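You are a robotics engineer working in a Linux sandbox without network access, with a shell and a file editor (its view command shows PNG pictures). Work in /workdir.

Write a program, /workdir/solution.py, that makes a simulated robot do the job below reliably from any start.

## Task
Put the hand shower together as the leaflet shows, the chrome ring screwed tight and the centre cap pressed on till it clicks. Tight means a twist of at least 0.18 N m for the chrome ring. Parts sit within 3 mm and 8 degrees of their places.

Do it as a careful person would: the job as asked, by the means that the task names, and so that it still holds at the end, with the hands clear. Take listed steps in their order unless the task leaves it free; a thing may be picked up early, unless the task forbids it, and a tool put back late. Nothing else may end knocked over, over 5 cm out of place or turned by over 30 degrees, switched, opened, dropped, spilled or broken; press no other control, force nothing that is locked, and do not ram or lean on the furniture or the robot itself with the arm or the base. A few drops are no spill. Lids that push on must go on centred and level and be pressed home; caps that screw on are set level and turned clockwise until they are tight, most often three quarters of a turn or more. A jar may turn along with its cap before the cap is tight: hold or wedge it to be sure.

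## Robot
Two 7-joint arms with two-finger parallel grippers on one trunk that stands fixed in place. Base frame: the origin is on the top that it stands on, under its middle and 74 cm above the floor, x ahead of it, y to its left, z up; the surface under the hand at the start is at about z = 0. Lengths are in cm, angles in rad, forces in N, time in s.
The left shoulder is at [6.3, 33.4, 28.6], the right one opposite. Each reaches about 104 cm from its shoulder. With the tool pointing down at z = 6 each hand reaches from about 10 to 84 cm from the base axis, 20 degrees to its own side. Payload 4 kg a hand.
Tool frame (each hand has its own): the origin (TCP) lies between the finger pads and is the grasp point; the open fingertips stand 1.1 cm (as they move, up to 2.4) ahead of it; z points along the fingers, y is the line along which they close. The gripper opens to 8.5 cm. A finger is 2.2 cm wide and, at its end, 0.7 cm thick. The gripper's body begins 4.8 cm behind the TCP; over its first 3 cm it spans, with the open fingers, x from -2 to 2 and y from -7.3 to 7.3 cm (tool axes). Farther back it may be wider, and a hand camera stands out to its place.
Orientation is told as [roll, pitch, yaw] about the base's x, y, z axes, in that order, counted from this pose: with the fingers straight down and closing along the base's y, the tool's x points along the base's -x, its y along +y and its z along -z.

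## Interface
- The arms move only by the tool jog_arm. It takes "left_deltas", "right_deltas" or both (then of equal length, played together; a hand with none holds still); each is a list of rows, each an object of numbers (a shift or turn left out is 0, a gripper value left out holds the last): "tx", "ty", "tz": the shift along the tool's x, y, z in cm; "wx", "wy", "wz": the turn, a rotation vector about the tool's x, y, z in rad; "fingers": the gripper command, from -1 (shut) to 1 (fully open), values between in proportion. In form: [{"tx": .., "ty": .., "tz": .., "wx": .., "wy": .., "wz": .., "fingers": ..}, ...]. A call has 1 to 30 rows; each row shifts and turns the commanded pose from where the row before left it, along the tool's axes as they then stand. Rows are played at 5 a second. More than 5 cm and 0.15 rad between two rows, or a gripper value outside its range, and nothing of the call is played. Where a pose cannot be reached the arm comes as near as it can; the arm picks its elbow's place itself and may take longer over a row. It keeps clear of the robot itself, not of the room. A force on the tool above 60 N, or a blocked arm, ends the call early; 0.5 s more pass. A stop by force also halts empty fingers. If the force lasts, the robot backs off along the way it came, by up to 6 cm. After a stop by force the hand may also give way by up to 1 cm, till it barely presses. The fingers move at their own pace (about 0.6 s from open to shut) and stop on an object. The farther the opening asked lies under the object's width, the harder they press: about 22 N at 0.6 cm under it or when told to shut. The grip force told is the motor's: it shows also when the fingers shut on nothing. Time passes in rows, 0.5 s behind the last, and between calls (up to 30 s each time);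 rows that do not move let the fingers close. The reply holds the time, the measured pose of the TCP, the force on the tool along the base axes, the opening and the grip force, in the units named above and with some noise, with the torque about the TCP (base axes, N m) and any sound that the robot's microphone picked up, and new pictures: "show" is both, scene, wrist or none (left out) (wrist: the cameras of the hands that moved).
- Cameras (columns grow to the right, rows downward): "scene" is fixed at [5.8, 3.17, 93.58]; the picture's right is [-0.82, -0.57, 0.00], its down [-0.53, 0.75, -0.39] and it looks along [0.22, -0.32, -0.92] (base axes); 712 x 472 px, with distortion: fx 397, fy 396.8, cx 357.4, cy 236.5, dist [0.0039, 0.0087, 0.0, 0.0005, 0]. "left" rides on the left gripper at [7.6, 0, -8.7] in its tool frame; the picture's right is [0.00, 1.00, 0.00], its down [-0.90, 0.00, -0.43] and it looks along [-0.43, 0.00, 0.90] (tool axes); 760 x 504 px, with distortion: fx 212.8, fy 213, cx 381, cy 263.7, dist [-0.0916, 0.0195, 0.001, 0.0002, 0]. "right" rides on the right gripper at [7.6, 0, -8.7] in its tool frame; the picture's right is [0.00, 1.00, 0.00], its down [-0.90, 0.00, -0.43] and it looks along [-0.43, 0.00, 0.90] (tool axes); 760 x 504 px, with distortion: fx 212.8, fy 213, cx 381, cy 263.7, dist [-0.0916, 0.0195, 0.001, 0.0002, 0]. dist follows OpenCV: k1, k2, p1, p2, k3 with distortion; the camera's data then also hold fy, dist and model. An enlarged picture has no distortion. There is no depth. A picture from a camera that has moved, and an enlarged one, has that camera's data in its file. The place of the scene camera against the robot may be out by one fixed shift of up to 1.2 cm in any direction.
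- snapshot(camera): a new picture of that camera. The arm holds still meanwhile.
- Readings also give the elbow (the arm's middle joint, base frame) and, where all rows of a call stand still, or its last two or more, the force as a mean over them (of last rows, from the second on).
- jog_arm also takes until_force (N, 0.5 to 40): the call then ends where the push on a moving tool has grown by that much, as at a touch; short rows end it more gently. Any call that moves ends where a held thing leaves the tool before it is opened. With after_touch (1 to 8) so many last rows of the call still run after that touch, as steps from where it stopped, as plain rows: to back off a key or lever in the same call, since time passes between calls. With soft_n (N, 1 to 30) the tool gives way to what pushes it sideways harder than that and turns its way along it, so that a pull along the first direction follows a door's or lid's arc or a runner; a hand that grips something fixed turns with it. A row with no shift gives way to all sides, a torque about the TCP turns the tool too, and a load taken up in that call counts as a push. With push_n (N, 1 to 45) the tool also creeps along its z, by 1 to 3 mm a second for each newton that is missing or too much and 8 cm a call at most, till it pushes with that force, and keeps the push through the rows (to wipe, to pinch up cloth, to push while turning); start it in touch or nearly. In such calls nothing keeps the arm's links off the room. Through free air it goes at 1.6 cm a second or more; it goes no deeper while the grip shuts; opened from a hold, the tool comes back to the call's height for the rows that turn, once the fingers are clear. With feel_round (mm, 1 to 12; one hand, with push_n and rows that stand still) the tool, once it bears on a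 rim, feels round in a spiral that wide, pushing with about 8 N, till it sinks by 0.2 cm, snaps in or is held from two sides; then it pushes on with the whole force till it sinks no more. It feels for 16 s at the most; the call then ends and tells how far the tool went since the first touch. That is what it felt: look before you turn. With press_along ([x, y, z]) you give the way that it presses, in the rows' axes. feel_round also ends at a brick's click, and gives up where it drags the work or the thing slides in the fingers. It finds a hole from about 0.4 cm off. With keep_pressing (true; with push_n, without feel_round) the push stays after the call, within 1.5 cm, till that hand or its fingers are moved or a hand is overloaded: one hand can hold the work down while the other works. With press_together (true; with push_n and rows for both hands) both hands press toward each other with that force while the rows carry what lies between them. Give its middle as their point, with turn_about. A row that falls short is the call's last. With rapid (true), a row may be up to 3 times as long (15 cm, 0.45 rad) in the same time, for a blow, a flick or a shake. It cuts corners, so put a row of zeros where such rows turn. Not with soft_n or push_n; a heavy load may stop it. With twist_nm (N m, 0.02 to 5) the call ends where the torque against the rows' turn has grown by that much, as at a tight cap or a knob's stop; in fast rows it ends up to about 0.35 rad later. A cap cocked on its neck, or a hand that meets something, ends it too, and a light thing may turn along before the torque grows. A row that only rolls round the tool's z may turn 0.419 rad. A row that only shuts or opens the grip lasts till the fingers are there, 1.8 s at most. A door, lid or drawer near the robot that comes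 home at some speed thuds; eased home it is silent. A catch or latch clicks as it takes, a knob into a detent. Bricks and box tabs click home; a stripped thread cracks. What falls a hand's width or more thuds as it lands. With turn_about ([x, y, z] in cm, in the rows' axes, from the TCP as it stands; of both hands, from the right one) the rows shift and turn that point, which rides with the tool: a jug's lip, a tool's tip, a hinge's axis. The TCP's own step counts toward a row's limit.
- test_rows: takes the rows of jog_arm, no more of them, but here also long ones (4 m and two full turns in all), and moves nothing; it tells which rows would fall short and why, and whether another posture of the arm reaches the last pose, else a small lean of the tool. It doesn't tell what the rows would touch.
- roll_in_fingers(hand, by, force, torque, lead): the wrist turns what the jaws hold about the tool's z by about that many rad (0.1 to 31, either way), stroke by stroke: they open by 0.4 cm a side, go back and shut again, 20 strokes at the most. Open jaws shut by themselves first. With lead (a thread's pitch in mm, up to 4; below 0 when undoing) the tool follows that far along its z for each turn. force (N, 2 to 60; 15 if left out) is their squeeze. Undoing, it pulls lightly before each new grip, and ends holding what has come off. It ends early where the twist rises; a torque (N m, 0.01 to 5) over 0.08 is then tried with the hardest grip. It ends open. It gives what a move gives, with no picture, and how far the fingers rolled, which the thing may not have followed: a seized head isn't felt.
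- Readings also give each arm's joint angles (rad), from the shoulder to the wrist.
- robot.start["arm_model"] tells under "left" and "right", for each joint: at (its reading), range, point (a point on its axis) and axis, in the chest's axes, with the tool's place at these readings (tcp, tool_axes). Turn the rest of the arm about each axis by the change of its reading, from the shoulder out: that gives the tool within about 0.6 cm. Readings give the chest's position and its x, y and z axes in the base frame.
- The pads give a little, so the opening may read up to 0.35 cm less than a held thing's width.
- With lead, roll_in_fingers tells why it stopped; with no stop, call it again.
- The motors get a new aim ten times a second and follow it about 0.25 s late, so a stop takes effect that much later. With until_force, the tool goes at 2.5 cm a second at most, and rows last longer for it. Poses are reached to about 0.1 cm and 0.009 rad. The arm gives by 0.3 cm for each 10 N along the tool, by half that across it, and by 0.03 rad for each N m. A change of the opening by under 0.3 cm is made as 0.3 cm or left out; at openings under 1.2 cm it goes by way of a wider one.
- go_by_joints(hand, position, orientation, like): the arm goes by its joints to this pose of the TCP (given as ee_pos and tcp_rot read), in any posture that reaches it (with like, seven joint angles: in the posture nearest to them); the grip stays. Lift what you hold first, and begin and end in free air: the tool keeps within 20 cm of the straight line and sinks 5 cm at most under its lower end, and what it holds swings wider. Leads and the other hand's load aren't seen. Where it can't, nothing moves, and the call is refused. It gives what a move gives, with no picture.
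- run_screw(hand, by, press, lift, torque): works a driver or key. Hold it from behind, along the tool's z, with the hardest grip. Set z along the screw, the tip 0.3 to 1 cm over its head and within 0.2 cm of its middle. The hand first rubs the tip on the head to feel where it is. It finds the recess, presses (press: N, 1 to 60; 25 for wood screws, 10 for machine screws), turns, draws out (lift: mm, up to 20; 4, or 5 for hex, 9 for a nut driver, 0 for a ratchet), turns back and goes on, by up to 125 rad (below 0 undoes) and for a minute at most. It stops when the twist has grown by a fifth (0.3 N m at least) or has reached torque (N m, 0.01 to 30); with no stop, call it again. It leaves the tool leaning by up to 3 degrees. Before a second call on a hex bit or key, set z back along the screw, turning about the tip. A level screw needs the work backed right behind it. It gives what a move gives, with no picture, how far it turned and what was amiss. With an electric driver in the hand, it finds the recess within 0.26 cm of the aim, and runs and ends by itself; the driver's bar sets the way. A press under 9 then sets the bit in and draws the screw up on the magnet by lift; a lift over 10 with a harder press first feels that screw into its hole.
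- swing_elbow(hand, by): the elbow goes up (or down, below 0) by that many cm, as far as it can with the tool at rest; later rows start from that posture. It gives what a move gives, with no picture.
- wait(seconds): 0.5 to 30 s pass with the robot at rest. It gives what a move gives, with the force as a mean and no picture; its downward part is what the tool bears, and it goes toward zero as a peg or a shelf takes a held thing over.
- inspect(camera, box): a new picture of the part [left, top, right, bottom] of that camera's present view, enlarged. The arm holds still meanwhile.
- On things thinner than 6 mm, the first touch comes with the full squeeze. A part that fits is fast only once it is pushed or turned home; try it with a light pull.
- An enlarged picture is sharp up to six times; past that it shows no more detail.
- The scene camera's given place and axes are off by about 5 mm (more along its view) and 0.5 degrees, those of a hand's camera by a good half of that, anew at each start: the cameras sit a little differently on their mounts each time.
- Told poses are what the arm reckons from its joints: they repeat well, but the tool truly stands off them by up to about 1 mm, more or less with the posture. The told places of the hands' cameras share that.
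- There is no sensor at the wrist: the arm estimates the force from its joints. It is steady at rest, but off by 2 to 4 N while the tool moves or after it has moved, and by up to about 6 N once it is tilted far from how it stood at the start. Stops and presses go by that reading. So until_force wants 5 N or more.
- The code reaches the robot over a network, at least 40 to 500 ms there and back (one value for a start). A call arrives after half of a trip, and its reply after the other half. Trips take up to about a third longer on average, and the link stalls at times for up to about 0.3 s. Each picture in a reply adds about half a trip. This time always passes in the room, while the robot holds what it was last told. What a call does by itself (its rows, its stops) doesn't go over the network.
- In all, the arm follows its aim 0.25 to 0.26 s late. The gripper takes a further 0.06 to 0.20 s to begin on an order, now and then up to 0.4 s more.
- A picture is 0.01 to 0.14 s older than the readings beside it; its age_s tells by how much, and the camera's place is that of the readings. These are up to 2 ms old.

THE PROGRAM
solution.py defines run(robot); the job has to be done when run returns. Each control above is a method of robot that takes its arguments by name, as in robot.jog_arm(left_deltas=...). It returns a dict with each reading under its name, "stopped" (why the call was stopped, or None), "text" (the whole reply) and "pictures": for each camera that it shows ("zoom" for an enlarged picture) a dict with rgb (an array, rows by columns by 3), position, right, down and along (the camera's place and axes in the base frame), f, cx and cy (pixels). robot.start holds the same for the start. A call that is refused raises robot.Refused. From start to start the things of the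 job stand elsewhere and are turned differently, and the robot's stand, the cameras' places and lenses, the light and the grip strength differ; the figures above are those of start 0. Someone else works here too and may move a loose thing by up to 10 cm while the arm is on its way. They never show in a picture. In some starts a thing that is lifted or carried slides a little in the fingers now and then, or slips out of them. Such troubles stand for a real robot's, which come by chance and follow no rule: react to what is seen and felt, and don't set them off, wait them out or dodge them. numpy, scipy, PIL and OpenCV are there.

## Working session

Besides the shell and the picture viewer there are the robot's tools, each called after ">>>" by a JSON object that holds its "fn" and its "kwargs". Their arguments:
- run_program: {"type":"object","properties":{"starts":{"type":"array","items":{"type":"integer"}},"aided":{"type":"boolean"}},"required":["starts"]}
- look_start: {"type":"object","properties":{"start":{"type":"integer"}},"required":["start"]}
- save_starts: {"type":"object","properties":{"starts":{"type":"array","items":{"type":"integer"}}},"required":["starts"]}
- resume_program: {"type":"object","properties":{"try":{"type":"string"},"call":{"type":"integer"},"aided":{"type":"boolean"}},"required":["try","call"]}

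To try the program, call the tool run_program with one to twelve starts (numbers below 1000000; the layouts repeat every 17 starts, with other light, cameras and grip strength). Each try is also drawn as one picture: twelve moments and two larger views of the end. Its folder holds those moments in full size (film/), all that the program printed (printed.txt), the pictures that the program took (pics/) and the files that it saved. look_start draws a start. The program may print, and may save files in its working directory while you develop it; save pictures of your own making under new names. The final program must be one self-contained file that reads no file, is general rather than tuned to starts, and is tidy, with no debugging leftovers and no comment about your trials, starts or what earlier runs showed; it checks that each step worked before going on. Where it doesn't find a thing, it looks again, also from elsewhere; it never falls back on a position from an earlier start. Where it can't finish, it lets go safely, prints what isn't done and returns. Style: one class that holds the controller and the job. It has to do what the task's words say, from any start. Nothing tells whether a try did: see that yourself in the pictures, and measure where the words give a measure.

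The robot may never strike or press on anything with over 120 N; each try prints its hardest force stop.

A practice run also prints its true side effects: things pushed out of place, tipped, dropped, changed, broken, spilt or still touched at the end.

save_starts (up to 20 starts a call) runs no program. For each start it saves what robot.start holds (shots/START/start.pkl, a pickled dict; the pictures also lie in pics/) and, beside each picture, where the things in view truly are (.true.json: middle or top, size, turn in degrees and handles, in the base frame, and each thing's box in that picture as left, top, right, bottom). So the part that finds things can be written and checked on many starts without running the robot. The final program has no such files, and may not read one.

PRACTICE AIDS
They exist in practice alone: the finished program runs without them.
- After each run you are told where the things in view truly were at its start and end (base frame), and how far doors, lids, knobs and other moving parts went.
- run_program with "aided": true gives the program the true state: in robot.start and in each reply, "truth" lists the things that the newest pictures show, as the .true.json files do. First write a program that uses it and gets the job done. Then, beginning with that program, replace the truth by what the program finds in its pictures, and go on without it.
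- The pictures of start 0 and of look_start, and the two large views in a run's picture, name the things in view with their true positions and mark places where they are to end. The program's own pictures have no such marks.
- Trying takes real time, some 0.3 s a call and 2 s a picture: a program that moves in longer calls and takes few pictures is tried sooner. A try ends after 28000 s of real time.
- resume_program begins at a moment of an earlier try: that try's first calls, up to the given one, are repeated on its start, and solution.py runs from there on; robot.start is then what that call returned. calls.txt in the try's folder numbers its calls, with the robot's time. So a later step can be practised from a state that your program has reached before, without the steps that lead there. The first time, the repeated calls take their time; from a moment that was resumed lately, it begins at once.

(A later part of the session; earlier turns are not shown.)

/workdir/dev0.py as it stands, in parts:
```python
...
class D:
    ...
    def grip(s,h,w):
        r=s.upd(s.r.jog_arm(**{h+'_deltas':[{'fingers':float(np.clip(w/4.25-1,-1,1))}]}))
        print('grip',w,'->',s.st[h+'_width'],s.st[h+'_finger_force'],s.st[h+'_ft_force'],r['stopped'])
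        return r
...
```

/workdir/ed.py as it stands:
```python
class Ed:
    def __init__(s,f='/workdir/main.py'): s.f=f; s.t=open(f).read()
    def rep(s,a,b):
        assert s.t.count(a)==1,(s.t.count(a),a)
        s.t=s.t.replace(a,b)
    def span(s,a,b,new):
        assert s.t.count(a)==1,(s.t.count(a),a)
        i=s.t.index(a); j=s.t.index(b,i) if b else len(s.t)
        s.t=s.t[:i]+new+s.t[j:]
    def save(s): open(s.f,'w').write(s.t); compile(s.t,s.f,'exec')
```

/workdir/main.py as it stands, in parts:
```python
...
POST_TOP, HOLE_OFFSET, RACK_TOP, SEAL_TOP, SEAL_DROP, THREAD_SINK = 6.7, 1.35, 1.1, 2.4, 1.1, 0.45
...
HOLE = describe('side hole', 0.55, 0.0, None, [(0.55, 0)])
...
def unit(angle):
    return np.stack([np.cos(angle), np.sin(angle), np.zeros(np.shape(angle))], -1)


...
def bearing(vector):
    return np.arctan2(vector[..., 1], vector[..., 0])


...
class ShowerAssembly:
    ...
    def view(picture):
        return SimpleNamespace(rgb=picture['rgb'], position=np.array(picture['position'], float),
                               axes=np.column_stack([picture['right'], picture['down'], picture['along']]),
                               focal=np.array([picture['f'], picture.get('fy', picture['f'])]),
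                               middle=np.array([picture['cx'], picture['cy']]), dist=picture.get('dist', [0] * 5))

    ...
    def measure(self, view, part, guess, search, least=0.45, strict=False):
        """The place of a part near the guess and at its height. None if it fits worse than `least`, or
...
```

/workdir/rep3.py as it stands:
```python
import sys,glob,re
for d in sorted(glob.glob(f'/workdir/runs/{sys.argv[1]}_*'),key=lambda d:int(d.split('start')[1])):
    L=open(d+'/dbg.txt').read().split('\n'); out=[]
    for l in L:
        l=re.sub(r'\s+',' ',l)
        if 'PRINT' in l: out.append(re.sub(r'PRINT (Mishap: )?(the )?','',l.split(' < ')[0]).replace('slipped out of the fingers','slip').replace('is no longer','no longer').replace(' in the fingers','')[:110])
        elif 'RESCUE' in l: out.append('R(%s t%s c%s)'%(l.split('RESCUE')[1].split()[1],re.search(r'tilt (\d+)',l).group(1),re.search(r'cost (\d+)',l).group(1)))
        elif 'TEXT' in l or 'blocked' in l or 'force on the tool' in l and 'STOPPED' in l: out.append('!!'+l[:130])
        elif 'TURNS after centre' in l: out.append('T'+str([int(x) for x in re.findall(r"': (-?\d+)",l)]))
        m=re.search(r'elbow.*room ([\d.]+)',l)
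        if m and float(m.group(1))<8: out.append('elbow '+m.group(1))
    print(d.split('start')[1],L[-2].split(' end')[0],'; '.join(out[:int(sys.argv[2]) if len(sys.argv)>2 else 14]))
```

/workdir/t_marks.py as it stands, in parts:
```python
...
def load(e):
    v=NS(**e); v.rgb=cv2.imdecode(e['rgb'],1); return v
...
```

>>> {"fn": "run_program", "kwargs": {"starts": [132,1,2,3,4,5,6,7], "aided": true}}

```text
start 132: the program crashed; ended at 177 s after 121 calls; force stops 0; side effects: shower seal is still touched; picture: runs/049_start132/film.png
truly, at the start (base frame, cm): shower handle middle [32.7, 10.8, 3.4], turned -117.0 degrees; seal ring middle [79.7, -10.9, 1.3], turned 180.0 degrees; inlet strainer middle [57.5, -0.5, 0.8], turned 127.0 degrees; diverter disc middle [72.4, 9.5, 0.5], turned -131.0 degrees; pulse wheel middle [81.6, -0.3, 0.5], turned -172.0 degrees; spray chamber middle [56.5, -11.4, 0.7], turned -104.0 degrees; nozzle plate middle [73.0, -11.0, 1.4], turned 180.0 degrees; chrome ring middle [48.8, 5.2, 1.8], turned 110.0 degrees; centre cap middle [21.0, -2.1, 0.6], turned 99.0 degrees
truly, at the end (base frame, cm): shower handle middle [32.7, 10.8, 3.4], turned -117.0 degrees; seal ring middle [36.7, 17.2, 7.4], turned -139.0 degrees; inlet strainer middle [57.5, -0.5, 0.8], turned 127.0 degrees; diverter disc middle [72.4, 9.5, 0.5], turned -131.0 degrees; pulse wheel middle [81.6, -0.3, 0.5], turned -172.0 degrees; spray chamber middle [56.5, -11.4, 0.7], turned -104.0 degrees; nozzle plate middle [73.0, -11.0, 1.4], turned 180.0 degrees; chrome ring middle [48.8, 5.2, 1.8], turned 110.0 degrees; centre cap middle [21.0, -2.1, 0.6], turned 99.0 degrees
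the above exception, another exception occurred:

Traceback (most recent call last):
  File "/workdir/dbg.py", line 116, in go
    try: (fn or Dbg.run)(d)
         ~~~~~~~~~~~~~~~^^^
  File "solution.py", line 18, in exp
    Dbg.run(s)
    ~~~~~~~^^^
  File "/workdir/main.py", line 1466, in run
    print(f'Giving up: {reason}. Not done: {", ".join(STEPS[len(self.done):])}.')
    ~~~~~^^^^^^^^^^^^^^^^^^^^^^^^^^^^^^^^^^^^^^^^^^^^^^^^^^^^^^^^^^^^^^^^^^^^^^^^
  File "/workdir/dbg.py", line 12, in mp
    if CUR: CUR.append(0); pickle.dump({k:v for k,v in vars(CUR[0]).items() if k not in('robot','log','state','fit')}|{'start0':CUR[0].robot.start,'state':{k:v for k,v in CUR[0].state.items() if k!='pictures'}},open(f'mishap{len(CUR)-1}.pkl','wb'))
                           ~~~~~~~~~~~^^^^^^^^^^^^^^^^^^^^^^^^^^^^^^^^^^^^^^^^^^^^^^^^^^^^^^^^^^^^^^^^^^^^^^^^^^^^^^^^^^^^^^^^^^^^^^^^^^^^^^^^^^^^^^^^^^^^^^^^^^^^^^^^^^^^^^^^^^^^^^^^^^^^^^^^^^^^^^^^^^^^^^^^^^^^^^^^^^^^^^^^^^^^^^^^^^^^^^^^^^^^^^^^^^
AttributeError: Can't get local object 'exp.<locals>.wrapm.<locals>.g'

During handling of the above exception, another exception occurred:

Traceback (most recent call last):
  File "solution.py", line 19, in run
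    def run(robot): go(robot,exp)
                    ~~^^^^^^^^^^^
  File "/workdir/dbg.py", line 117, in go
    except Exception as e: d.say(' < '.join(f'{f.name}:{f.lineno}' for f in traceback.extract_tb(e.__traceback__)[::-1] if 'main' in f.filename)); main.print('CRASH',repr(e))
                                                                                                                                                   ~~~~~~~~~~^^^^^^^^^^^^^^^^^
  File "/workdir/dbg.py", line 12, in mp
    if CUR: CUR.append(0); pickle.dump({k:v for k,v in vars(CUR[0]).items() if k not in('robot','log','state','fit')}|{'start0':CUR[0].robot.start,'state':{k:v for k,v in CUR[0].state.items() if k!='pictures'}},open(f'mishap{len(CUR)-1}.pkl','wb'))
                           ~~~~~~~~~~~^^^^^^^^^^^^^^^^^^^^^^^^^^^^^^^^^^^^^^^^^^^^^^^^^^^^^^^^^^^^^^^^^^^^^^^^^^^^^^^^^^^^^^^^^^^^^^^^^^^^^^^^^^^^^^^^^^^^^^^^^^^^^^^^^^^^^^^^^^^^^^^^^^^^^^^^^^^^^^^^^^^^^^^^^^^^^^^^^^^^^^^^^^^^^^^^^^^^^^^^^^^^^^^^^^
AttributeError: Can't get local object 'exp.<locals>.wrapm.<locals>.g'

start 1: the program crashed; ended at 160 s after 119 calls; force stops 0; side effects: none; picture: runs/049_start1/film.png
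truly, at the start (base frame, cm): shower handle middle [44.1, -10.8, 3.4], turned -165.0 degrees; seal ring middle [46.0, 16.0, 1.3], turned -90.0 degrees; inlet strainer middle [55.3, 9.0, 0.8], turned -61.0 degrees; diverter disc middle [26.3, 23.2, 0.5], turned -17.0 degrees; pulse wheel middle [37.8, -1.3, 0.5], turned 162.0 degrees; spray chamber middle [27.7, -25.8, 0.7], turned 46.0 degrees; nozzle plate middle [45.5, 8.4, 1.4], turned -90.0 degrees; chrome ring middle [44.0, -34.0, 1.8], turned -101.0 degrees; centre cap middle [22.1, -7.9, 0.6], turned -167.0 degrees; leaflet middle [67.7, -13.7, 13.3], turned -90.0 degrees
truly, at the end (base frame, cm): shower handle middle [44.1, -10.8, 3.4], turned -165.0 degrees; seal ring middle [51.9, -8.7, 2.2], turned -90.0 degrees; inlet strainer middle [55.3, 9.0, 0.8], turned -61.0 degrees; diverter disc middle [26.3, 23.2, 0.5], turned -17.0 degrees; pulse wheel middle [37.8, -1.3, 0.5], turned 162.0 degrees; spray chamber middle [27.7, -25.8, 0.7], turned 46.0 degrees; nozzle plate middle [45.5, 8.4, 1.4], turned -90.0 degrees; chrome ring middle [44.0, -34.0, 1.8], turned -101.0 degrees; centre cap middle [22.1, -7.9, 0.6], turned -167.0 degrees; leaflet middle [67.7, -13.7, 13.3], turned -90.0 degrees
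the above exception, another exception occurred:

Traceback (most recent call last):
  File "/workdir/dbg.py", line 116, in go
    try: (fn or Dbg.run)(d)
         ~~~~~~~~~~~~~~~^^^
  File "solution.py", line 18, in exp
    Dbg.run(s)
    ~~~~~~~^^^
  File "/workdir/main.py", line 1466, in run
    print(f'Giving up: {reason}. Not done: {", ".join(STEPS[len(self.done):])}.')
    ~~~~~^^^^^^^^^^^^^^^^^^^^^^^^^^^^^^^^^^^^^^^^^^^^^^^^^^^^^^^^^^^^^^^^^^^^^^^^
  File "/workdir/dbg.py", line 12, in mp
    if CUR: CUR.append(0); pickle.dump({k:v for k,v in vars(CUR[0]).items() if k not in('robot','log','state','fit')}|{'start0':CUR[0].robot.start,'state':{k:v for k,v in CUR[0].state.items() if k!='pictures'}},open(f'mishap{len(CUR)-1}.pkl','wb'))
                           ~~~~~~~~~~~^^^^^^^^^^^^^^^^^^^^^^^^^^^^^^^^^^^^^^^^^^^^^^^^^^^^^^^^^^^^^^^^^^^^^^^^^^^^^^^^^^^^^^^^^^^^^^^^^^^^^^^^^^^^^^^^^^^^^^^^^^^^^^^^^^^^^^^^^^^^^^^^^^^^^^^^^^^^^^^^^^^^^^^^^^^^^^^^^^^^^^^^^^^^^^^^^^^^^^^^^^^^^^^^^^
AttributeError: Can't get local object 'exp.<locals>.wrapm.<locals>.g'

During handling of the above exception, another exception occurred:

Traceback (most recent call last):
  File "solution.py", line 19, in run
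    def run(robot): go(robot,exp)
                    ~~^^^^^^^^^^^
  File "/workdir/dbg.py", line 117, in go
    except Exception as e: d.say(' < '.join(f'{f.name}:{f.lineno}' for f in traceback.extract_tb(e.__traceback__)[::-1] if 'main' in f.filename)); main.print('CRASH',repr(e))
                                                                                                                                                   ~~~~~~~~~~^^^^^^^^^^^^^^^^^
  File "/workdir/dbg.py", line 12, in mp
    if CUR: CUR.append(0); pickle.dump({k:v for k,v in vars(CUR[0]).items() if k not in('robot','log','state','fit')}|{'start0':CUR[0].robot.start,'state':{k:v for k,v in CUR[0].state.items() if k!='pictures'}},open(f'mishap{len(CUR)-1}.pkl','wb'))
                           ~~~~~~~~~~~^^^^^^^^^^^^^^^^^^^^^^^^^^^^^^^^^^^^^^^^^^^^^^^^^^^^^^^^^^^^^^^^^^^^^^^^^^^^^^^^^^^^^^^^^^^^^^^^^^^^^^^^^^^^^^^^^^^^^^^^^^^^^^^^^^^^^^^^^^^^^^^^^^^^^^^^^^^^^^^^^^^^^^^^^^^^^^^^^^^^^^^^^^^^^^^^^^^^^^^^^^^^^^^^^^
AttributeError: Can't get local object 'exp.<locals>.wrapm.<locals>.g'

start 2: the program crashed; ended at 152 s after 110 calls; force stops 0; side effects: none; picture: runs/049_start2/film.png
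truly, at the start (base frame, cm): shower handle middle [56.1, 15.1, 3.4], turned 100.0 degrees; seal ring middle [76.0, -6.0, 1.3], turned 180.0 degrees; inlet strainer middle [76.1, -13.4, 0.8], turned -19.0 degrees; diverter disc middle [71.5, 15.2, 0.5], turned -107.0 degrees; pulse wheel middle [58.6, -8.4, 0.5], turned 63.0 degrees; spray chamber middle [39.3, 2.5, 0.7], turned 44.0 degrees; nozzle plate middle [68.0, -6.0, 1.4], turned 180.0 degrees; chrome ring middle [19.8, -1.1, 1.8], turned 28.0 degrees; centre cap middle [36.3, 13.5, 0.6], turned -78.0 degrees; leaflet middle [50.1, -27.0, 13.3], turned -170.0 degrees
truly, at the end (base frame, cm): shower handle middle [56.1, 15.1, 3.4], turned 100.0 degrees; seal ring middle [71.3, -6.6, 1.6], turned 114.0 degrees; inlet strainer middle [76.1, -13.4, 0.8], turned -19.0 degrees; diverter disc middle [71.5, 15.2, 0.5], turned -107.0 degrees; pulse wheel middle [58.6, -8.4, 0.5], turned 63.0 degrees; spray chamber middle [39.3, 2.5, 0.7], turned 44.0 degrees; nozzle plate middle [68.0, -6.0, 1.4], turned -180.0 degrees; chrome ring middle [19.8, -1.1, 1.8], turned 28.0 degrees; centre cap middle [36.3, 13.5, 0.6], turned -78.0 degrees; leaflet middle [50.1, -27.0, 13.3], turned -170.0 degrees
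the above exception, another exception occurred:

Traceback (most recent call last):
  File "/workdir/dbg.py", line 116, in go
    try: (fn or Dbg.run)(d)
         ~~~~~~~~~~~~~~~^^^
  File "solution.py", line 18, in exp
    Dbg.run(s)
    ~~~~~~~^^^
  File "/workdir/main.py", line 1466, in run
    print(f'Giving up: {reason}. Not done: {", ".join(STEPS[len(self.done):])}.')
    ~~~~~^^^^^^^^^^^^^^^^^^^^^^^^^^^^^^^^^^^^^^^^^^^^^^^^^^^^^^^^^^^^^^^^^^^^^^^^
  File "/workdir/dbg.py", line 12, in mp
    if CUR: CUR.append(0); pickle.dump({k:v for k,v in vars(CUR[0]).items() if k not in('robot','log','state','fit')}|{'start0':CUR[0].robot.start,'state':{k:v for k,v in CUR[0].state.items() if k!='pictures'}},open(f'mishap{len(CUR)-1}.pkl','wb'))
                           ~~~~~~~~~~~^^^^^^^^^^^^^^^^^^^^^^^^^^^^^^^^^^^^^^^^^^^^^^^^^^^^^^^^^^^^^^^^^^^^^^^^^^^^^^^^^^^^^^^^^^^^^^^^^^^^^^^^^^^^^^^^^^^^^^^^^^^^^^^^^^^^^^^^^^^^^^^^^^^^^^^^^^^^^^^^^^^^^^^^^^^^^^^^^^^^^^^^^^^^^^^^^^^^^^^^^^^^^^^^^^
AttributeError: Can't get local object 'exp.<locals>.wrapm.<locals>.g'

During handling of the above exception, another exception occurred:

Traceback (most recent call last):
  File "solution.py", line 19, in run
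    def run(robot): go(robot,exp)
                    ~~^^^^^^^^^^^
  File "/workdir/dbg.py", line 117, in go
    except Exception as e: d.say(' < '.join(f'{f.name}:{f.lineno}' for f in traceback.extract_tb(e.__traceback__)[::-1] if 'main' in f.filename)); main.print('CRASH',repr(e))
                                                                                                                                                   ~~~~~~~~~~^^^^^^^^^^^^^^^^^
  File "/workdir/dbg.py", line 12, in mp
    if CUR: CUR.append(0); pickle.dump({k:v for k,v in vars(CUR[0]).items() if k not in('robot','log','state','fit')}|{'start0':CUR[0].robot.start,'state':{k:v for k,v in CUR[0].state.items() if k!='pictures'}},open(f'mishap{len(CUR)-1}.pkl','wb'))
                           ~~~~~~~~~~~^^^^^^^^^^^^^^^^^^^^^^^^^^^^^^^^^^^^^^^^^^^^^^^^^^^^^^^^^^^^^^^^^^^^^^^^^^^^^^^^^^^^^^^^^^^^^^^^^^^^^^^^^^^^^^^^^^^^^^^^^^^^^^^^^^^^^^^^^^^^^^^^^^^^^^^^^^^^^^^^^^^^^^^^^^^^^^^^^^^^^^^^^^^^^^^^^^^^^^^^^^^^^^^^^^
AttributeError: Can't get local object 'exp.<locals>.wrapm.<locals>.g'

start 3: the program crashed; ended at 713 s after 443 calls; force stops 0; side effects: none; picture: runs/049_start3/film.png
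truly, at the start (base frame, cm): shower handle middle [18.8, -14.8, 3.4], turned 86.0 degrees; seal ring middle [21.2, 15.6, 1.3], turned -45.0 degrees; inlet strainer middle [37.0, 7.3, 0.8], turned -176.0 degrees; diverter disc middle [9.5, 20.7, 0.5], turned -116.0 degrees; pulse wheel middle [34.2, 26.4, 0.5], turned -62.0 degrees; spray chamber middle [46.4, -17.3, 0.7], turned 147.0 degrees; nozzle plate middle [26.9, 9.9, 1.4], turned -45.0 degrees; chrome ring middle [60.0, -28.6, 1.8], turned 90.0 degrees; centre cap middle [39.9, -20.0, 0.6], turned 173.0 degrees; leaflet middle [59.4, 10.5, 13.3], turned -46.0 degrees
truly, at the end (base frame, cm): shower handle middle [20.9, -3.8, 3.4], turned 153.0 degrees; seal ring middle [28.0, -7.5, 2.2], turned -59.0 degrees; diverter disc middle [28.0, -7.5, 3.5], turned 157.0 degrees; pulse wheel middle [28.0, -7.4, 4.5], turned -66.0 degrees; spray chamber middle [28.0, -7.5, 4.7], turned 155.0 degrees; nozzle plate middle [28.0, -7.5, 5.5], turned -25.0 degrees; chrome ring middle [28.0, -7.5, 4.2], turned 79.0 degrees; centre cap middle [28.1, -7.5, 6.6], turned -155.0 degrees; leaflet middle [59.4, 10.5, 13.3], turned -46.0 degrees
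the above exception, another exception occurred:

Traceback (most recent call last):
  File "/workdir/dbg.py", line 116, in go
    try: (fn or Dbg.run)(d)
         ~~~~~~~~~~~~~~~^^^
  File "solution.py", line 18, in exp
    Dbg.run(s)
    ~~~~~~~^^^
  File "/workdir/main.py", line 1466, in run
    print(f'Giving up: {reason}. Not done: {", ".join(STEPS[len(self.done):])}.')
    ~~~~~^^^^^^^^^^^^^^^^^^^^^^^^^^^^^^^^^^^^^^^^^^^^^^^^^^^^^^^^^^^^^^^^^^^^^^^^
  File "/workdir/dbg.py", line 12, in mp
    if CUR: CUR.append(0); pickle.dump({k:v for k,v in vars(CUR[0]).items() if k not in('robot','log','state','fit')}|{'start0':CUR[0].robot.start,'state':{k:v for k,v in CUR[0].state.items() if k!='pictures'}},open(f'mishap{len(CUR)-1}.pkl','wb'))
                           ~~~~~~~~~~~^^^^^^^^^^^^^^^^^^^^^^^^^^^^^^^^^^^^^^^^^^^^^^^^^^^^^^^^^^^^^^^^^^^^^^^^^^^^^^^^^^^^^^^^^^^^^^^^^^^^^^^^^^^^^^^^^^^^^^^^^^^^^^^^^^^^^^^^^^^^^^^^^^^^^^^^^^^^^^^^^^^^^^^^^^^^^^^^^^^^^^^^^^^^^^^^^^^^^^^^^^^^^^^^^^
AttributeError: Can't get local object 'exp.<locals>.wrapm.<locals>.g'

During handling of the above exception, another exception occurred:

Traceback (most recent call last):
  File "solution.py", line 19, in run
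    def run(robot): go(robot,exp)
                    ~~^^^^^^^^^^^
  File "/workdir/dbg.py", line 117, in go
    except Exception as e: d.say(' < '.join(f'{f.name}:{f.lineno}' for f in traceback.extract_tb(e.__traceback__)[::-1] if 'main' in f.filename)); main.print('CRASH',repr(e))
                                                                                                                                                   ~~~~~~~~~~^^^^^^^^^^^^^^^^^
  File "/workdir/dbg.py", line 12, in mp
    if CUR: CUR.append(0); pickle.dump({k:v for k,v in vars(CUR[0]).items() if k not in('robot','log','state','fit')}|{'start0':CUR[0].robot.start,'state':{k:v for k,v in CUR[0].state.items() if k!='pictures'}},open(f'mishap{len(CUR)-1}.pkl','wb'))
                           ~~~~~~~~~~~^^^^^^^^^^^^^^^^^^^^^^^^^^^^^^^^^^^^^^^^^^^^^^^^^^^^^^^^^^^^^^^^^^^^^^^^^^^^^^^^^^^^^^^^^^^^^^^^^^^^^^^^^^^^^^^^^^^^^^^^^^^^^^^^^^^^^^^^^^^^^^^^^^^^^^^^^^^^^^^^^^^^^^^^^^^^^^^^^^^^^^^^^^^^^^^^^^^^^^^^^^^^^^^^^^
AttributeError: Can't get local object 'exp.<locals>.wrapm.<locals>.g'

start 4: the program crashed; ended at 312 s after 201 calls; force stops 0; side effects: shower diverter is still touched; picture: runs/049_start4/film.png
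truly, at the start (base frame, cm): shower handle middle [19.7, -12.6, 3.4], turned 85.0 degrees; seal ring middle [36.0, 6.0, 1.3], turned -90.0 degrees; inlet strainer middle [25.9, -22.3, 0.8], turned 88.0 degrees; diverter disc middle [23.6, 17.0, 0.5], turned -7.0 degrees; pulse wheel middle [35.4, 14.4, 0.5], turned 147.0 degrees; spray chamber middle [17.8, -52.5, 0.7], turned 71.0 degrees; nozzle plate middle [36.0, -2.0, 1.4], turned -90.0 degrees; chrome ring middle [31.5, -54.7, 1.8], turned -126.0 degrees; centre cap middle [29.1, -36.8, 0.6], turned 161.0 degrees; leaflet middle [56.1, -25.6, 13.3], turned -97.0 degrees
truly, at the end (base frame, cm): shower handle middle [16.1, -12.9, 3.4], turned -173.0 degrees; seal ring middle [24.1, -12.0, 2.2], turned -84.0 degrees; inlet strainer middle [25.5, -11.8, 3.1], turned 166.0 degrees; diverter disc middle [24.1, -12.0, 4.4], turned -167.0 degrees; pulse wheel middle [35.4, 14.4, 0.5], turned 147.0 degrees; spray chamber middle [17.8, -52.5, 0.7], turned 71.0 degrees; nozzle plate middle [36.0, -2.0, 1.4], turned -90.0 degrees; chrome ring middle [31.5, -54.7, 1.8], turned -126.0 degrees; centre cap middle [29.1, -36.8, 0.6], turned 161.0 degrees; leaflet middle [56.1, -25.6, 13.3], turned -97.0 degrees
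the above exception, another exception occurred:

Traceback (most recent call last):
  File "/workdir/dbg.py", line 116, in go
    try: (fn or Dbg.run)(d)
         ~~~~~~~~~~~~~~~^^^
  File "solution.py", line 18, in exp
    Dbg.run(s)
    ~~~~~~~^^^
  File "/workdir/main.py", line 1466, in run
    print(f'Giving up: {reason}. Not done: {", ".join(STEPS[len(self.done):])}.')
    ~~~~~^^^^^^^^^^^^^^^^^^^^^^^^^^^^^^^^^^^^^^^^^^^^^^^^^^^^^^^^^^^^^^^^^^^^^^^^
  File "/workdir/dbg.py", line 12, in mp
    if CUR: CUR.append(0); pickle.dump({k:v for k,v in vars(CUR[0]).items() if k not in('robot','log','state','fit')}|{'start0':CUR[0].robot.start,'state':{k:v for k,v in CUR[0].state.items() if k!='pictures'}},open(f'mishap{len(CUR)-1}.pkl','wb'))
                           ~~~~~~~~~~~^^^^^^^^^^^^^^^^^^^^^^^^^^^^^^^^^^^^^^^^^^^^^^^^^^^^^^^^^^^^^^^^^^^^^^^^^^^^^^^^^^^^^^^^^^^^^^^^^^^^^^^^^^^^^^^^^^^^^^^^^^^^^^^^^^^^^^^^^^^^^^^^^^^^^^^^^^^^^^^^^^^^^^^^^^^^^^^^^^^^^^^^^^^^^^^^^^^^^^^^^^^^^^^^^^
AttributeError: Can't get local object 'exp.<locals>.wrapm.<locals>.g'

During handling of the above exception, another exception occurred:

Traceback (most recent call last):
  File "solution.py", line 19, in run
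    def run(robot): go(robot,exp)
                    ~~^^^^^^^^^^^
  File "/workdir/dbg.py", line 117, in go
    except Exception as e: d.say(' < '.join(f'{f.name}:{f.lineno}' for f in traceback.extract_tb(e.__traceback__)[::-1] if 'main' in f.filename)); main.print('CRASH',repr(e))
                                                                                                                                                   ~~~~~~~~~~^^^^^^^^^^^^^^^^^
  File "/workdir/dbg.py", line 12, in mp
    if CUR: CUR.append(0); pickle.dump({k:v for k,v in vars(CUR[0]).items() if k not in('robot','log','state','fit')}|{'start0':CUR[0].robot.start,'state':{k:v for k,v in CUR[0].state.items() if k!='pictures'}},open(f'mishap{len(CUR)-1}.pkl','wb'))
                           ~~~~~~~~~~~^^^^^^^^^^^^^^^^^^^^^^^^^^^^^^^^^^^^^^^^^^^^^^^^^^^^^^^^^^^^^^^^^^^^^^^^^^^^^^^^^^^^^^^^^^^^^^^^^^^^^^^^^^^^^^^^^^^^^^^^^^^^^^^^^^^^^^^^^^^^^^^^^^^^^^^^^^^^^^^^^^^^^^^^^^^^^^^^^^^^^^^^^^^^^^^^^^^^^^^^^^^^^^^^^^
AttributeError: Can't get local object 'exp.<locals>.wrapm.<locals>.g'

start 5: the program crashed; ended at 149 s after 117 calls; force stops 0; side effects: none; picture: runs/049_start5/film.png
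truly, at the start (base frame, cm): shower handle middle [45.1, -11.6, 3.4], turned -6.0 degrees; seal ring middle [14.0, 6.0, 1.3], turned 0.0 degrees; inlet strainer middle [49.5, 10.1, 0.8], turned 117.0 degrees; diverter disc middle [28.4, -2.7, 0.5], turned 125.0 degrees; pulse wheel middle [40.5, 12.1, 0.5], turned 152.0 degrees; spray chamber middle [58.6, -1.7, 0.7], turned -94.0 degrees; nozzle plate middle [22.3, 6.6, 1.4], turned 2.0 degrees; chrome ring middle [60.8, 12.4, 1.8], turned -104.0 degrees; centre cap middle [61.8, -13.4, 0.6], turned 56.0 degrees; leaflet middle [45.9, 28.9, 13.3], turned 4.0 degrees
truly, at the end (base frame, cm): shower handle middle [45.1, -11.6, 3.4], turned -6.0 degrees; seal ring middle [37.1, -10.8, 2.2], turned -7.0 degrees; inlet strainer middle [49.5, 10.1, 0.8], turned 117.0 degrees; diverter disc middle [28.4, -2.7, 0.5], turned 125.0 degrees; pulse wheel middle [40.5, 12.1, 0.5], turned 152.0 degrees; spray chamber middle [58.6, -1.7, 0.7], turned -94.0 degrees; nozzle plate middle [22.3, 6.6, 1.4], turned 2.0 degrees; chrome ring middle [60.8, 12.4, 1.8], turned -104.0 degrees; centre cap middle [61.8, -13.4, 0.6], turned 56.0 degrees; leaflet middle [45.9, 28.9, 13.3], turned 4.0 degrees
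the above exception, another exception occurred:

Traceback (most recent call last):
  File "/workdir/dbg.py", line 116, in go
    try: (fn or Dbg.run)(d)
         ~~~~~~~~~~~~~~~^^^
  File "solution.py", line 18, in exp
    Dbg.run(s)
    ~~~~~~~^^^
  File "/workdir/main.py", line 1466, in run
    print(f'Giving up: {reason}. Not done: {", ".join(STEPS[len(self.done):])}.')
    ~~~~~^^^^^^^^^^^^^^^^^^^^^^^^^^^^^^^^^^^^^^^^^^^^^^^^^^^^^^^^^^^^^^^^^^^^^^^^
  File "/workdir/dbg.py", line 12, in mp
    if CUR: CUR.append(0); pickle.dump({k:v for k,v in vars(CUR[0]).items() if k not in('robot','log','state','fit')}|{'start0':CUR[0].robot.start,'state':{k:v for k,v in CUR[0].state.items() if k!='pictures'}},open(f'mishap{len(CUR)-1}.pkl','wb'))
                           ~~~~~~~~~~~^^^^^^^^^^^^^^^^^^^^^^^^^^^^^^^^^^^^^^^^^^^^^^^^^^^^^^^^^^^^^^^^^^^^^^^^^^^^^^^^^^^^^^^^^^^^^^^^^^^^^^^^^^^^^^^^^^^^^^^^^^^^^^^^^^^^^^^^^^^^^^^^^^^^^^^^^^^^^^^^^^^^^^^^^^^^^^^^^^^^^^^^^^^^^^^^^^^^^^^^^^^^^^^^^^
AttributeError: Can't get local object 'exp.<locals>.wrapm.<locals>.g'

During handling of the above exception, another exception occurred:

Traceback (most recent call last):
  File "solution.py", line 19, in run
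    def run(robot): go(robot,exp)
                    ~~^^^^^^^^^^^
  File "/workdir/dbg.py", line 117, in go
    except Exception as e: d.say(' < '.join(f'{f.name}:{f.lineno}' for f in traceback.extract_tb(e.__traceback__)[::-1] if 'main' in f.filename)); main.print('CRASH',repr(e))
                                                                                                                                                   ~~~~~~~~~~^^^^^^^^^^^^^^^^^
  File "/workdir/dbg.py", line 12, in mp
    if CUR: CUR.append(0); pickle.dump({k:v for k,v in vars(CUR[0]).items() if k not in('robot','log','state','fit')}|{'start0':CUR[0].robot.start,'state':{k:v for k,v in CUR[0].state.items() if k!='pictures'}},open(f'mishap{len(CUR)-1}.pkl','wb'))
                           ~~~~~~~~~~~^^^^^^^^^^^^^^^^^^^^^^^^^^^^^^^^^^^^^^^^^^^^^^^^^^^^^^^^^^^^^^^^^^^^^^^^^^^^^^^^^^^^^^^^^^^^^^^^^^^^^^^^^^^^^^^^^^^^^^^^^^^^^^^^^^^^^^^^^^^^^^^^^^^^^^^^^^^^^^^^^^^^^^^^^^^^^^^^^^^^^^^^^^^^^^^^^^^^^^^^^^^^^^^^^^
AttributeError: Can't get local object 'exp.<locals>.wrapm.<locals>.g'

start 6: the program crashed; ended at 69 s after 61 calls; force stops 0; side effects: none; picture: runs/049_start6/film.png
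truly, at the start (base frame, cm): shower handle middle [57.6, -1.2, 3.4], turned -168.0 degrees; seal ring middle [19.4, 10.3, 1.3], turned -2.0 degrees; inlet strainer middle [54.2, -19.3, 0.8], turned 145.0 degrees; diverter disc middle [27.8, -7.9, 0.5], turned 174.0 degrees; pulse wheel middle [43.0, -3.2, 0.5], turned 83.0 degrees; spray chamber middle [68.0, 11.4, 0.7], turned -106.0 degrees; nozzle plate middle [27.0, 11.0, 1.4], turned 0.0 degrees; chrome ring middle [83.4, 2.1, 1.8], turned -40.0 degrees; centre cap middle [38.9, -0.2, 0.6], turned 13.0 degrees; leaflet middle [54.8, 28.6, 13.3], turned -3.0 degrees
truly, at the end (base frame, cm): shower handle middle [57.6, -1.2, 3.4], turned -168.0 degrees; seal ring middle [19.4, 10.3, 1.3], turned -2.0 degrees; inlet strainer middle [54.2, -19.3, 0.8], turned 145.0 degrees; diverter disc middle [29.4, -12.9, 0.5], turned 180.0 degrees; pulse wheel middle [43.0, -3.2, 0.5], turned 83.0 degrees; spray chamber middle [68.0, 11.4, 0.7], turned -106.0 degrees; nozzle plate middle [27.0, 11.0, 1.4], turned 0.0 degrees; chrome ring middle [83.4, 2.1, 1.8], turned -40.0 degrees; centre cap middle [38.9, -0.2, 0.6], turned 13.0 degrees
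the above exception, another exception occurred:

Traceback (most recent call last):
  File "/workdir/dbg.py", line 116, in go
    try: (fn or Dbg.run)(d)
         ~~~~~~~~~~~~~~~^^^
  File "solution.py", line 18, in exp
    Dbg.run(s)
    ~~~~~~~^^^
  File "/workdir/main.py", line 1466, in run
    print(f'Giving up: {reason}. Not done: {", ".join(STEPS[len(self.done):])}.')
    ~~~~~^^^^^^^^^^^^^^^^^^^^^^^^^^^^^^^^^^^^^^^^^^^^^^^^^^^^^^^^^^^^^^^^^^^^^^^^
  File "/workdir/dbg.py", line 12, in mp
    if CUR: CUR.append(0); pickle.dump({k:v for k,v in vars(CUR[0]).items() if k not in('robot','log','state','fit')}|{'start0':CUR[0].robot.start,'state':{k:v for k,v in CUR[0].state.items() if k!='pictures'}},open(f'mishap{len(CUR)-1}.pkl','wb'))
                           ~~~~~~~~~~~^^^^^^^^^^^^^^^^^^^^^^^^^^^^^^^^^^^^^^^^^^^^^^^^^^^^^^^^^^^^^^^^^^^^^^^^^^^^^^^^^^^^^^^^^^^^^^^^^^^^^^^^^^^^^^^^^^^^^^^^^^^^^^^^^^^^^^^^^^^^^^^^^^^^^^^^^^^^^^^^^^^^^^^^^^^^^^^^^^^^^^^^^^^^^^^^^^^^^^^^^^^^^^^^^^
AttributeError: Can't get local object 'exp.<locals>.wrapm.<locals>.g'

During handling of the above exception, another exception occurred:

Traceback (most recent call last):
  File "solution.py", line 19, in run
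    def run(robot): go(robot,exp)
                    ~~^^^^^^^^^^^
  File "/workdir/dbg.py", line 117, in go
    except Exception as e: d.say(' < '.join(f'{f.name}:{f.lineno}' for f in traceback.extract_tb(e.__traceback__)[::-1] if 'main' in f.filename)); main.print('CRASH',repr(e))
                                                                                                                                                   ~~~~~~~~~~^^^^^^^^^^^^^^^^^
  File "/workdir/dbg.py", line 12, in mp
    if CUR: CUR.append(0); pickle.dump({k:v for k,v in vars(CUR[0]).items() if k not in('robot','log','state','fit')}|{'start0':CUR[0].robot.start,'state':{k:v for k,v in CUR[0].state.items() if k!='pictures'}},open(f'mishap{len(CUR)-1}.pkl','wb'))
                           ~~~~~~~~~~~^^^^^^^^^^^^^^^^^^^^^^^^^^^^^^^^^^^^^^^^^^^^^^^^^^^^^^^^^^^^^^^^^^^^^^^^^^^^^^^^^^^^^^^^^^^^^^^^^^^^^^^^^^^^^^^^^^^^^^^^^^^^^^^^^^^^^^^^^^^^^^^^^^^^^^^^^^^^^^^^^^^^^^^^^^^^^^^^^^^^^^^^^^^^^^^^^^^^^^^^^^^^^^^^^^
AttributeError: Can't get local object 'exp.<locals>.wrapm.<locals>.g'

start 7: the program crashed; ended at 407 s after 282 calls; force stops 0; side effects: none; picture: runs/049_start7/film.png
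truly, at the start (base frame, cm): shower handle middle [67.2, 2.0, 3.4], turned 31.0 degrees; seal ring middle [29.5, 10.4, 1.3], turned 0.0 degrees; inlet strainer middle [18.8, 15.0, 0.8], turned 133.0 degrees; diverter disc middle [50.3, -4.6, 0.5], turned 96.0 degrees; pulse wheel middle [50.5, 5.2, 0.5], turned -111.0 degrees; spray chamber middle [89.3, 3.0, 0.7], turned -155.0 degrees; nozzle plate middle [37.0, 12.2, 1.4], turned 0.0 degrees; chrome ring middle [47.9, 14.7, 1.8], turned 18.0 degrees; centre cap middle [84.3, -13.7, 0.6], turned 126.0 degrees; leaflet middle [59.9, 30.5, 13.3], turned 1.0 degrees
truly, at the end (base frame, cm): shower handle middle [43.8, -18.8, 3.4], turned -60.0 degrees; seal ring middle [39.7, -11.8, 2.2], turned 0.0 degrees; inlet strainer middle [39.1, -10.6, 3.1], turned 177.0 degrees; diverter disc middle [39.8, -11.8, 3.5], turned -60.0 degrees; pulse wheel middle [39.8, -11.8, 4.5], turned -106.0 degrees; spray chamber middle [39.8, -11.8, 4.7], turned 118.0 degrees; nozzle plate middle [37.0, 12.2, 1.4], turned 0.0 degrees; chrome ring middle [47.9, 14.7, 1.8], turned 18.0 degrees; centre cap middle [84.3, -13.7, 0.6], turned 126.0 degrees; leaflet middle [59.9, 30.5, 13.3], turned 1.0 degrees
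the above exception, another exception occurred:

Traceback (most recent call last):
  File "/workdir/dbg.py", line 116, in go
    try: (fn or Dbg.run)(d)
         ~~~~~~~~~~~~~~~^^^
  File "solution.py", line 18, in exp
    Dbg.run(s)
    ~~~~~~~^^^
  File "/workdir/main.py", line 1466, in run
    print(f'Giving up: {reason}. Not done: {", ".join(STEPS[len(self.done):])}.')
    ~~~~~^^^^^^^^^^^^^^^^^^^^^^^^^^^^^^^^^^^^^^^^^^^^^^^^^^^^^^^^^^^^^^^^^^^^^^^^
  File "/workdir/dbg.py", line 12, in mp
    if CUR: CUR.append(0); pickle.dump({k:v for k,v in vars(CUR[0]).items() if k not in('robot','log','state','fit')}|{'start0':CUR[0].robot.start,'state':{k:v for k,v in CUR[0].state.items() if k!='pictures'}},open(f'mishap{len(CUR)-1}.pkl','wb'))
                           ~~~~~~~~~~~^^^^^^^^^^^^^^^^^^^^^^^^^^^^^^^^^^^^^^^^^^^^^^^^^^^^^^^^^^^^^^^^^^^^^^^^^^^^^^^^^^^^^^^^^^^^^^^^^^^^^^^^^^^^^^^^^^^^^^^^^^^^^^^^^^^^^^^^^^^^^^^^^^^^^^^^^^^^^^^^^^^^^^^^^^^^^^^^^^^^^^^^^^^^^^^^^^^^^^^^^^^^^^^^^^
AttributeError: Can't get local object 'exp.<locals>.wrapm.<locals>.g'

During handling of the above exception, another exception occurred:

Traceback (most recent call last):
  File "solution.py", line 19, in run
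    def run(robot): go(robot,exp)
                    ~~^^^^^^^^^^^
  File "/workdir/dbg.py", line 117, in go
    except Exception as e: d.say(' < '.join(f'{f.name}:{f.lineno}' for f in traceback.extract_tb(e.__traceback__)[::-1] if 'main' in f.filename)); main.print('CRASH',repr(e))
                                                                                                                                                   ~~~~~~~~~~^^^^^^^^^^^^^^^^^
  File "/workdir/dbg.py", line 12, in mp
    if CUR: CUR.append(0); pickle.dump({k:v for k,v in vars(CUR[0]).items() if k not in('robot','log','state','fit')}|{'start0':CUR[0].robot.start,'state':{k:v for k,v in CUR[0].state.items() if k!='pictures'}},open(f'mishap{len(CUR)-1}.pkl','wb'))
                           ~~~~~~~~~~~^^^^^^^^^^^^^^^^^^^^^^^^^^^^^^^^^^^^^^^^^^^^^^^^^^^^^^^^^^^^^^^^^^^^^^^^^^^^^^^^^^^^^^^^^^^^^^^^^^^^^^^^^^^^^^^^^^^^^^^^^^^^^^^^^^^^^^^^^^^^^^^^^^^^^^^^^^^^^^^^^^^^^^^^^^^^^^^^^^^^^^^^^^^^^^^^^^^^^^^^^^^^^^^^^^
AttributeError: Can't get local object 'exp.<locals>.wrapm.<locals>.g'
```

```bash
cd /workdir; python - <<'E'
from ed import Ed
e=Ed('/workdir/dbg.py')
e.rep("if k not in('robot','log','state','fit')}","if k not in('robot','log','state','fit') and not callable(v)}")
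e.save()
E
python rep3.py 049 2>&1 | cut -c1-400; grep -n "=== fit div" -A30 runs/049_start4/dbg.txt | cut -c1-200;  grep -n "=== fit inlet" -A22 runs/049_start4/dbg.txt | cut -c1-200; tail -n 22 runs/049_start3/dbg.txt | cut -c1-200
```

```text
1 [119 t160] run:1466 [108 t144] CORRUPT seen_on_seat seal ring [3.87 2.46 0. ]
2 [110 t152] run:1466 [109 t151] CORRUPT approach_head seal ring [ 2.47 -2.27 0. ]
3 [443 t713] run:1466 [408 t663] CORRUPT approach_head centre cap [ 3.62 -0.71 0. ]; [439 t710] CORRUPT seen_on_seat centre cap [1.13 6.47 0. ]
4 [201 t312] run:1466 
5 [117 t148] run:1466 [107 t133] CORRUPT seen_on_seat seal ring [-2.57 -9.25 0. ]
6 [61 t68] run:1466 
7 [282 t407] run:1466 [278 t403] CORRUPT seen_on_seat spray chamber [7.73 5.23 0. ]
132 [121 t176] run:1466 [105 t148] CORRUPT approach_head seal ring [ 4.6 -1.1 0. ]
80:[170 t225] === fit diverter disc
81-[170 t225] take right diverter disc [0.   0.   1.26 4.71 0.  ]
82-[170 t225]  parking left [41.01 47.8  22.    0.4   0.  ]
83-[176 t244]      straighten right 6.6 -> 1.1 q3 -0.34 -> -0.02 dt 1.7 calls 1 [0. 0. 0.]
84-[178 t245]    sight diverter disc [0.99, 0.99] [23.57 17.03  1.    3.02] moved 0.02 err [-0.03  0.03  0.    0.03] tilt 0
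85-[181 t249]    lower to 2.36 got 2.31 [-1.9, -0.9, 0.1] 
86-[187 t254]   grasp width 4.8
87-[187 t254]  took [0.04 0.   1.24 4.71 0.  ] 4.8 [23.57 17.03  2.26  1.45  0.  ] [-1.9, -1.2, 1.5]
88-[192 t265]      straighten right 12.0 -> 0.3 q3 0.89 -> 0.03 dt 3.7 calls 2 [0. 0. 0.]
89-[194 t266]    locate_head handle [0.99, 1.0] [ 24.05 -11.78   3.     0.02] moved 0.03 err [ 0.   -0.06  0.   -0.78] tilt 0
90-[194 t266]    locate_head inlet strainer [0.97] [ 25.41 -11.74   4.     0.  ] moved 0.02 err [-0.09  0.06  0.    0.  ] tilt 0
91-[196 t268]    measure_load diverter disc [0.93, 0.38] [ 24.05 -11.76   8.3   -9.2 ] moved 0.06 err [  -0.05   -0.06   -0.   -168.  ] tilt 0
92-[196 t268]  load change [0.02 0.05 0.01 0.2  0.  ]
93-[198 t275]    lower to 4.85 got 6.17 [-1.2, -2.1, 2.9] TOUCH
94-[199 t278]    press 8 [ 24.11 -11.69   6.12  -1.35   0.  ] [-1.8, -2.3, 8.1] [0.23, -0.15, 0.26] 4.8
95-[200 t295]    press 8 [ 24.04 -11.69   6.12  -1.35   0.  ] [0.0, -2.3, 5.8] [0.31, -0.49, 0.22] 4.8
96-[201 t312]    press 8 [ 24.04 -12.03   6.11  -1.35   0.  ] [-0.5, 1.2, 9.7] [0.05, -0.5, 0.3] 4.8
97-[201 t312] run:1466
66:[148 t199] === fit inlet strainer
67-[148 t199] take left inlet strainer [0.   0.   1.68 4.97 0.  ]
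68-[151 t202]    sight inlet strainer [0.99] [ 25.96 -22.23   1.65   0.  ] moved 0.54 err [ 0.06  0.07 -0.05  0.  ] tilt 0
69-[154 t206]    lower to 3.43 got 3.49 [0.9, 0.5, 0.7] 
70-[156 t208]   grasp width 1.0
71-[156 t208]  took [-0.02  0.    1.75  4.97  0.  ] 1.0 [ 25.96 -22.23   3.33  -1.31   0.  ] [1.1, 0.2, 0.9]
72-[159 t212]    locate_head handle [0.97, 1.0] [ 24.08 -11.77   3.     0.02] moved 0.03 err [0.03 0.09 0.   0.1 ] tilt 0
73-[159 t212]    locate_head side hole [0.98] [ 25.44 -11.74   3.     0.  ] moved 0.01 err [0.04 0.09 0.   0.  ] tilt 0
74-[161 t214]    measure_load inlet strainer [0.66] [ 25.51 -11.64   8.98  -4.95] moved 0.06 err [ 0.01  0.06 -0.02  0.  ] tilt 1
75-[161 t214]  load change [0.04 0.04 0.03 0.   0.  ]
76-[165 t220]    lower to 5.35 got 5.69 [-0.9, 0.8, 2.0] TOUCH
77-[170 t225]    lies_flat inlet strainer [0.97] [ 25.45 -11.68   3.97   0.02] moved 0.07 err [-0.05  0.12 -0.03  0.  ] tilt 0
78-[170 t225]   seat inlet strainer True  true [25.5, -11.8, 3.1] tilt 0 foot 2.3
79-[170 t225] TURNS after inlet strainer handle -178.0 {} z 3.1 tilt 0
80-[170 t225] === fit diverter disc
81-[170 t225] take right diverter disc [0.   0.   1.26 4.71 0.  ]
82-[170 t225]  parking left [41.01 47.8  22.    0.4   0.  ]
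83-[176 t244]      straighten right 6.6 -> 1.1 q3 -0.34 -> -0.02 dt 1.7 calls 1 [0. 0. 0.]
84-[178 t245]    sight diverter disc [0.99, 0.99] [23.57 17.03  1.    3.02] moved 0.02 err [-0.03  0.03  0.    0.03] tilt 0
85-[181 t249]    lower to 2.36 got 2.31 [-1.9, -0.9, 0.1] 
86-[187 t254]   grasp width 4.8
87-[187 t254]  took [0.04 0.   1.24 4.71 0.  ] 4.8 [23.57 17.03  2.26  1.45  0.  ] [-1.9, -1.2, 1.5]
88-[192 t265]      straighten right 12.0 -> 0.3 q3 0.89 -> 0.03 dt 3.7 calls 2 [0. 0. 0.]
[407 t662]  took [0.   0.   1.75 5.24 0.  ] 1.56 [ 39.84 -19.86   2.88  -1.05   0.  ] [-1.5, -0.5, 1.1]
[408 t663] PRINT CORRUPT approach_head centre cap [ 3.62 -0.71  0.  ]
[410 t666]    locate_head handle [0.95, 0.24] None [31.73 -8.4   6.1   6.09] 
[410 t666] find ['handle']
[410 t666]  parking left [34.16 22.71 14.   -0.35 -0.  ]
[413 t672]      straighten left 6.1 -> 0.8 q3 0.72 -> -0.01 dt 3.4 calls 2 [0. 0. 0.]
[416 t678]  overlook [31.73 -8.4   3.    6.09] right [29.62 -4.71 29.49 -1.05  0.  ]
[418 t678]    scan handle [0.88] [27.95 -7.61  6.1   0.  ] moved 0.05 err [ 0.04  0.07  3.1  28.  ] tilt 0
[419 t681]  overlook [27.95 -7.61  6.1   0.  ] right [27.97 -3.35 29.49 -1.57  0.  ]
[420 t681]   found handle [27.95 -7.61  3.    5.8 ] err [0.04 0.07 0.   0.5 ] tilt 0
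[420 t681]  parking right [ 40.98 -47.8   22.    -1.9    0.  ]
[424 t690]      straighten right 6.5 -> 0.3 q3 0.73 -> 0.04 dt 3.5 calls 2 [0. 0. 0.]
[427 t694]    locate_head handle [0.91] [27.91 -7.54  6.1   5.8 ] moved 0.08 err [0.   0.14 3.1  0.5 ] tilt 0
[429 t696]    measure_load centre cap [0.76] [27.89 -7.43  8.47 -5.72] moved 0.06 err [-0.11  0.07 -0.03  0.  ] tilt 0
[429 t696]  load change [0.08 0.06 0.05 0.   0.  ]
[435 t703]    lower to 8.60 got 9.48 [-1.2, -1.9, 2.6] TOUCH
[436 t706]    press 8 [27.94 -7.46  8.93 -0.48  0.  ] [-2.3, 0.0, 7.9] [0.32, -0.08, 0.11] 1.56
[439 t710] PRINT CORRUPT seen_on_seat centre cap [1.13 6.47 0.  ]
[443 t713]    lies_flat centre cap [0.06] None [29.04 -1.07  7.2   5.79] 
[443 t713]    lies_flat centre cap [0.06] None [29.04 -1.07  7.2   5.79] 
[443 t713]   seat centre cap False NOTSEATED true [28.1, -7.5, 6.6] tilt 0 foot 6.0
[443 t713] run:1466
```

```bash
cd /workdir; python - <<'E'
from ed import Ed
e=Ed()
e.rep("""            hole = self.measure(view, HOLE, np.append(middle + HOLE_OFFSET * unit(turn), 0), 0.5)
            turn = turn if hole is None else bearing(hole[:3] - middle)
""","""            holes = (self.measure(view, HOLE, np.append(middle + HOLE_OFFSET * unit(way), 0), 0.5)
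                     for way in (turn, guess[3]))
            turn = next((bearing(hole[:3] - middle) for hole in holes if hole is not None), turn)
""")
e.rep("""        axes = view.tool[1]
        load.grip[:4] = *(seen[:3] - view.tool[0]) @ axes, load.grip[3] + np.clip(expected[3] - seen[3], -0.2, 0.2)
""","""        load.grip[:3] = (seen[:3] - view.tool[0]) @ view.tool[1]
        if abs(expected[3] - seen[3]) < 0.2:
            load.grip[3] += expected[3] - seen[3]
""")
e.save()
E
python -c "import main"; cp main.py main_v11.py
```

```text
(no output)
```

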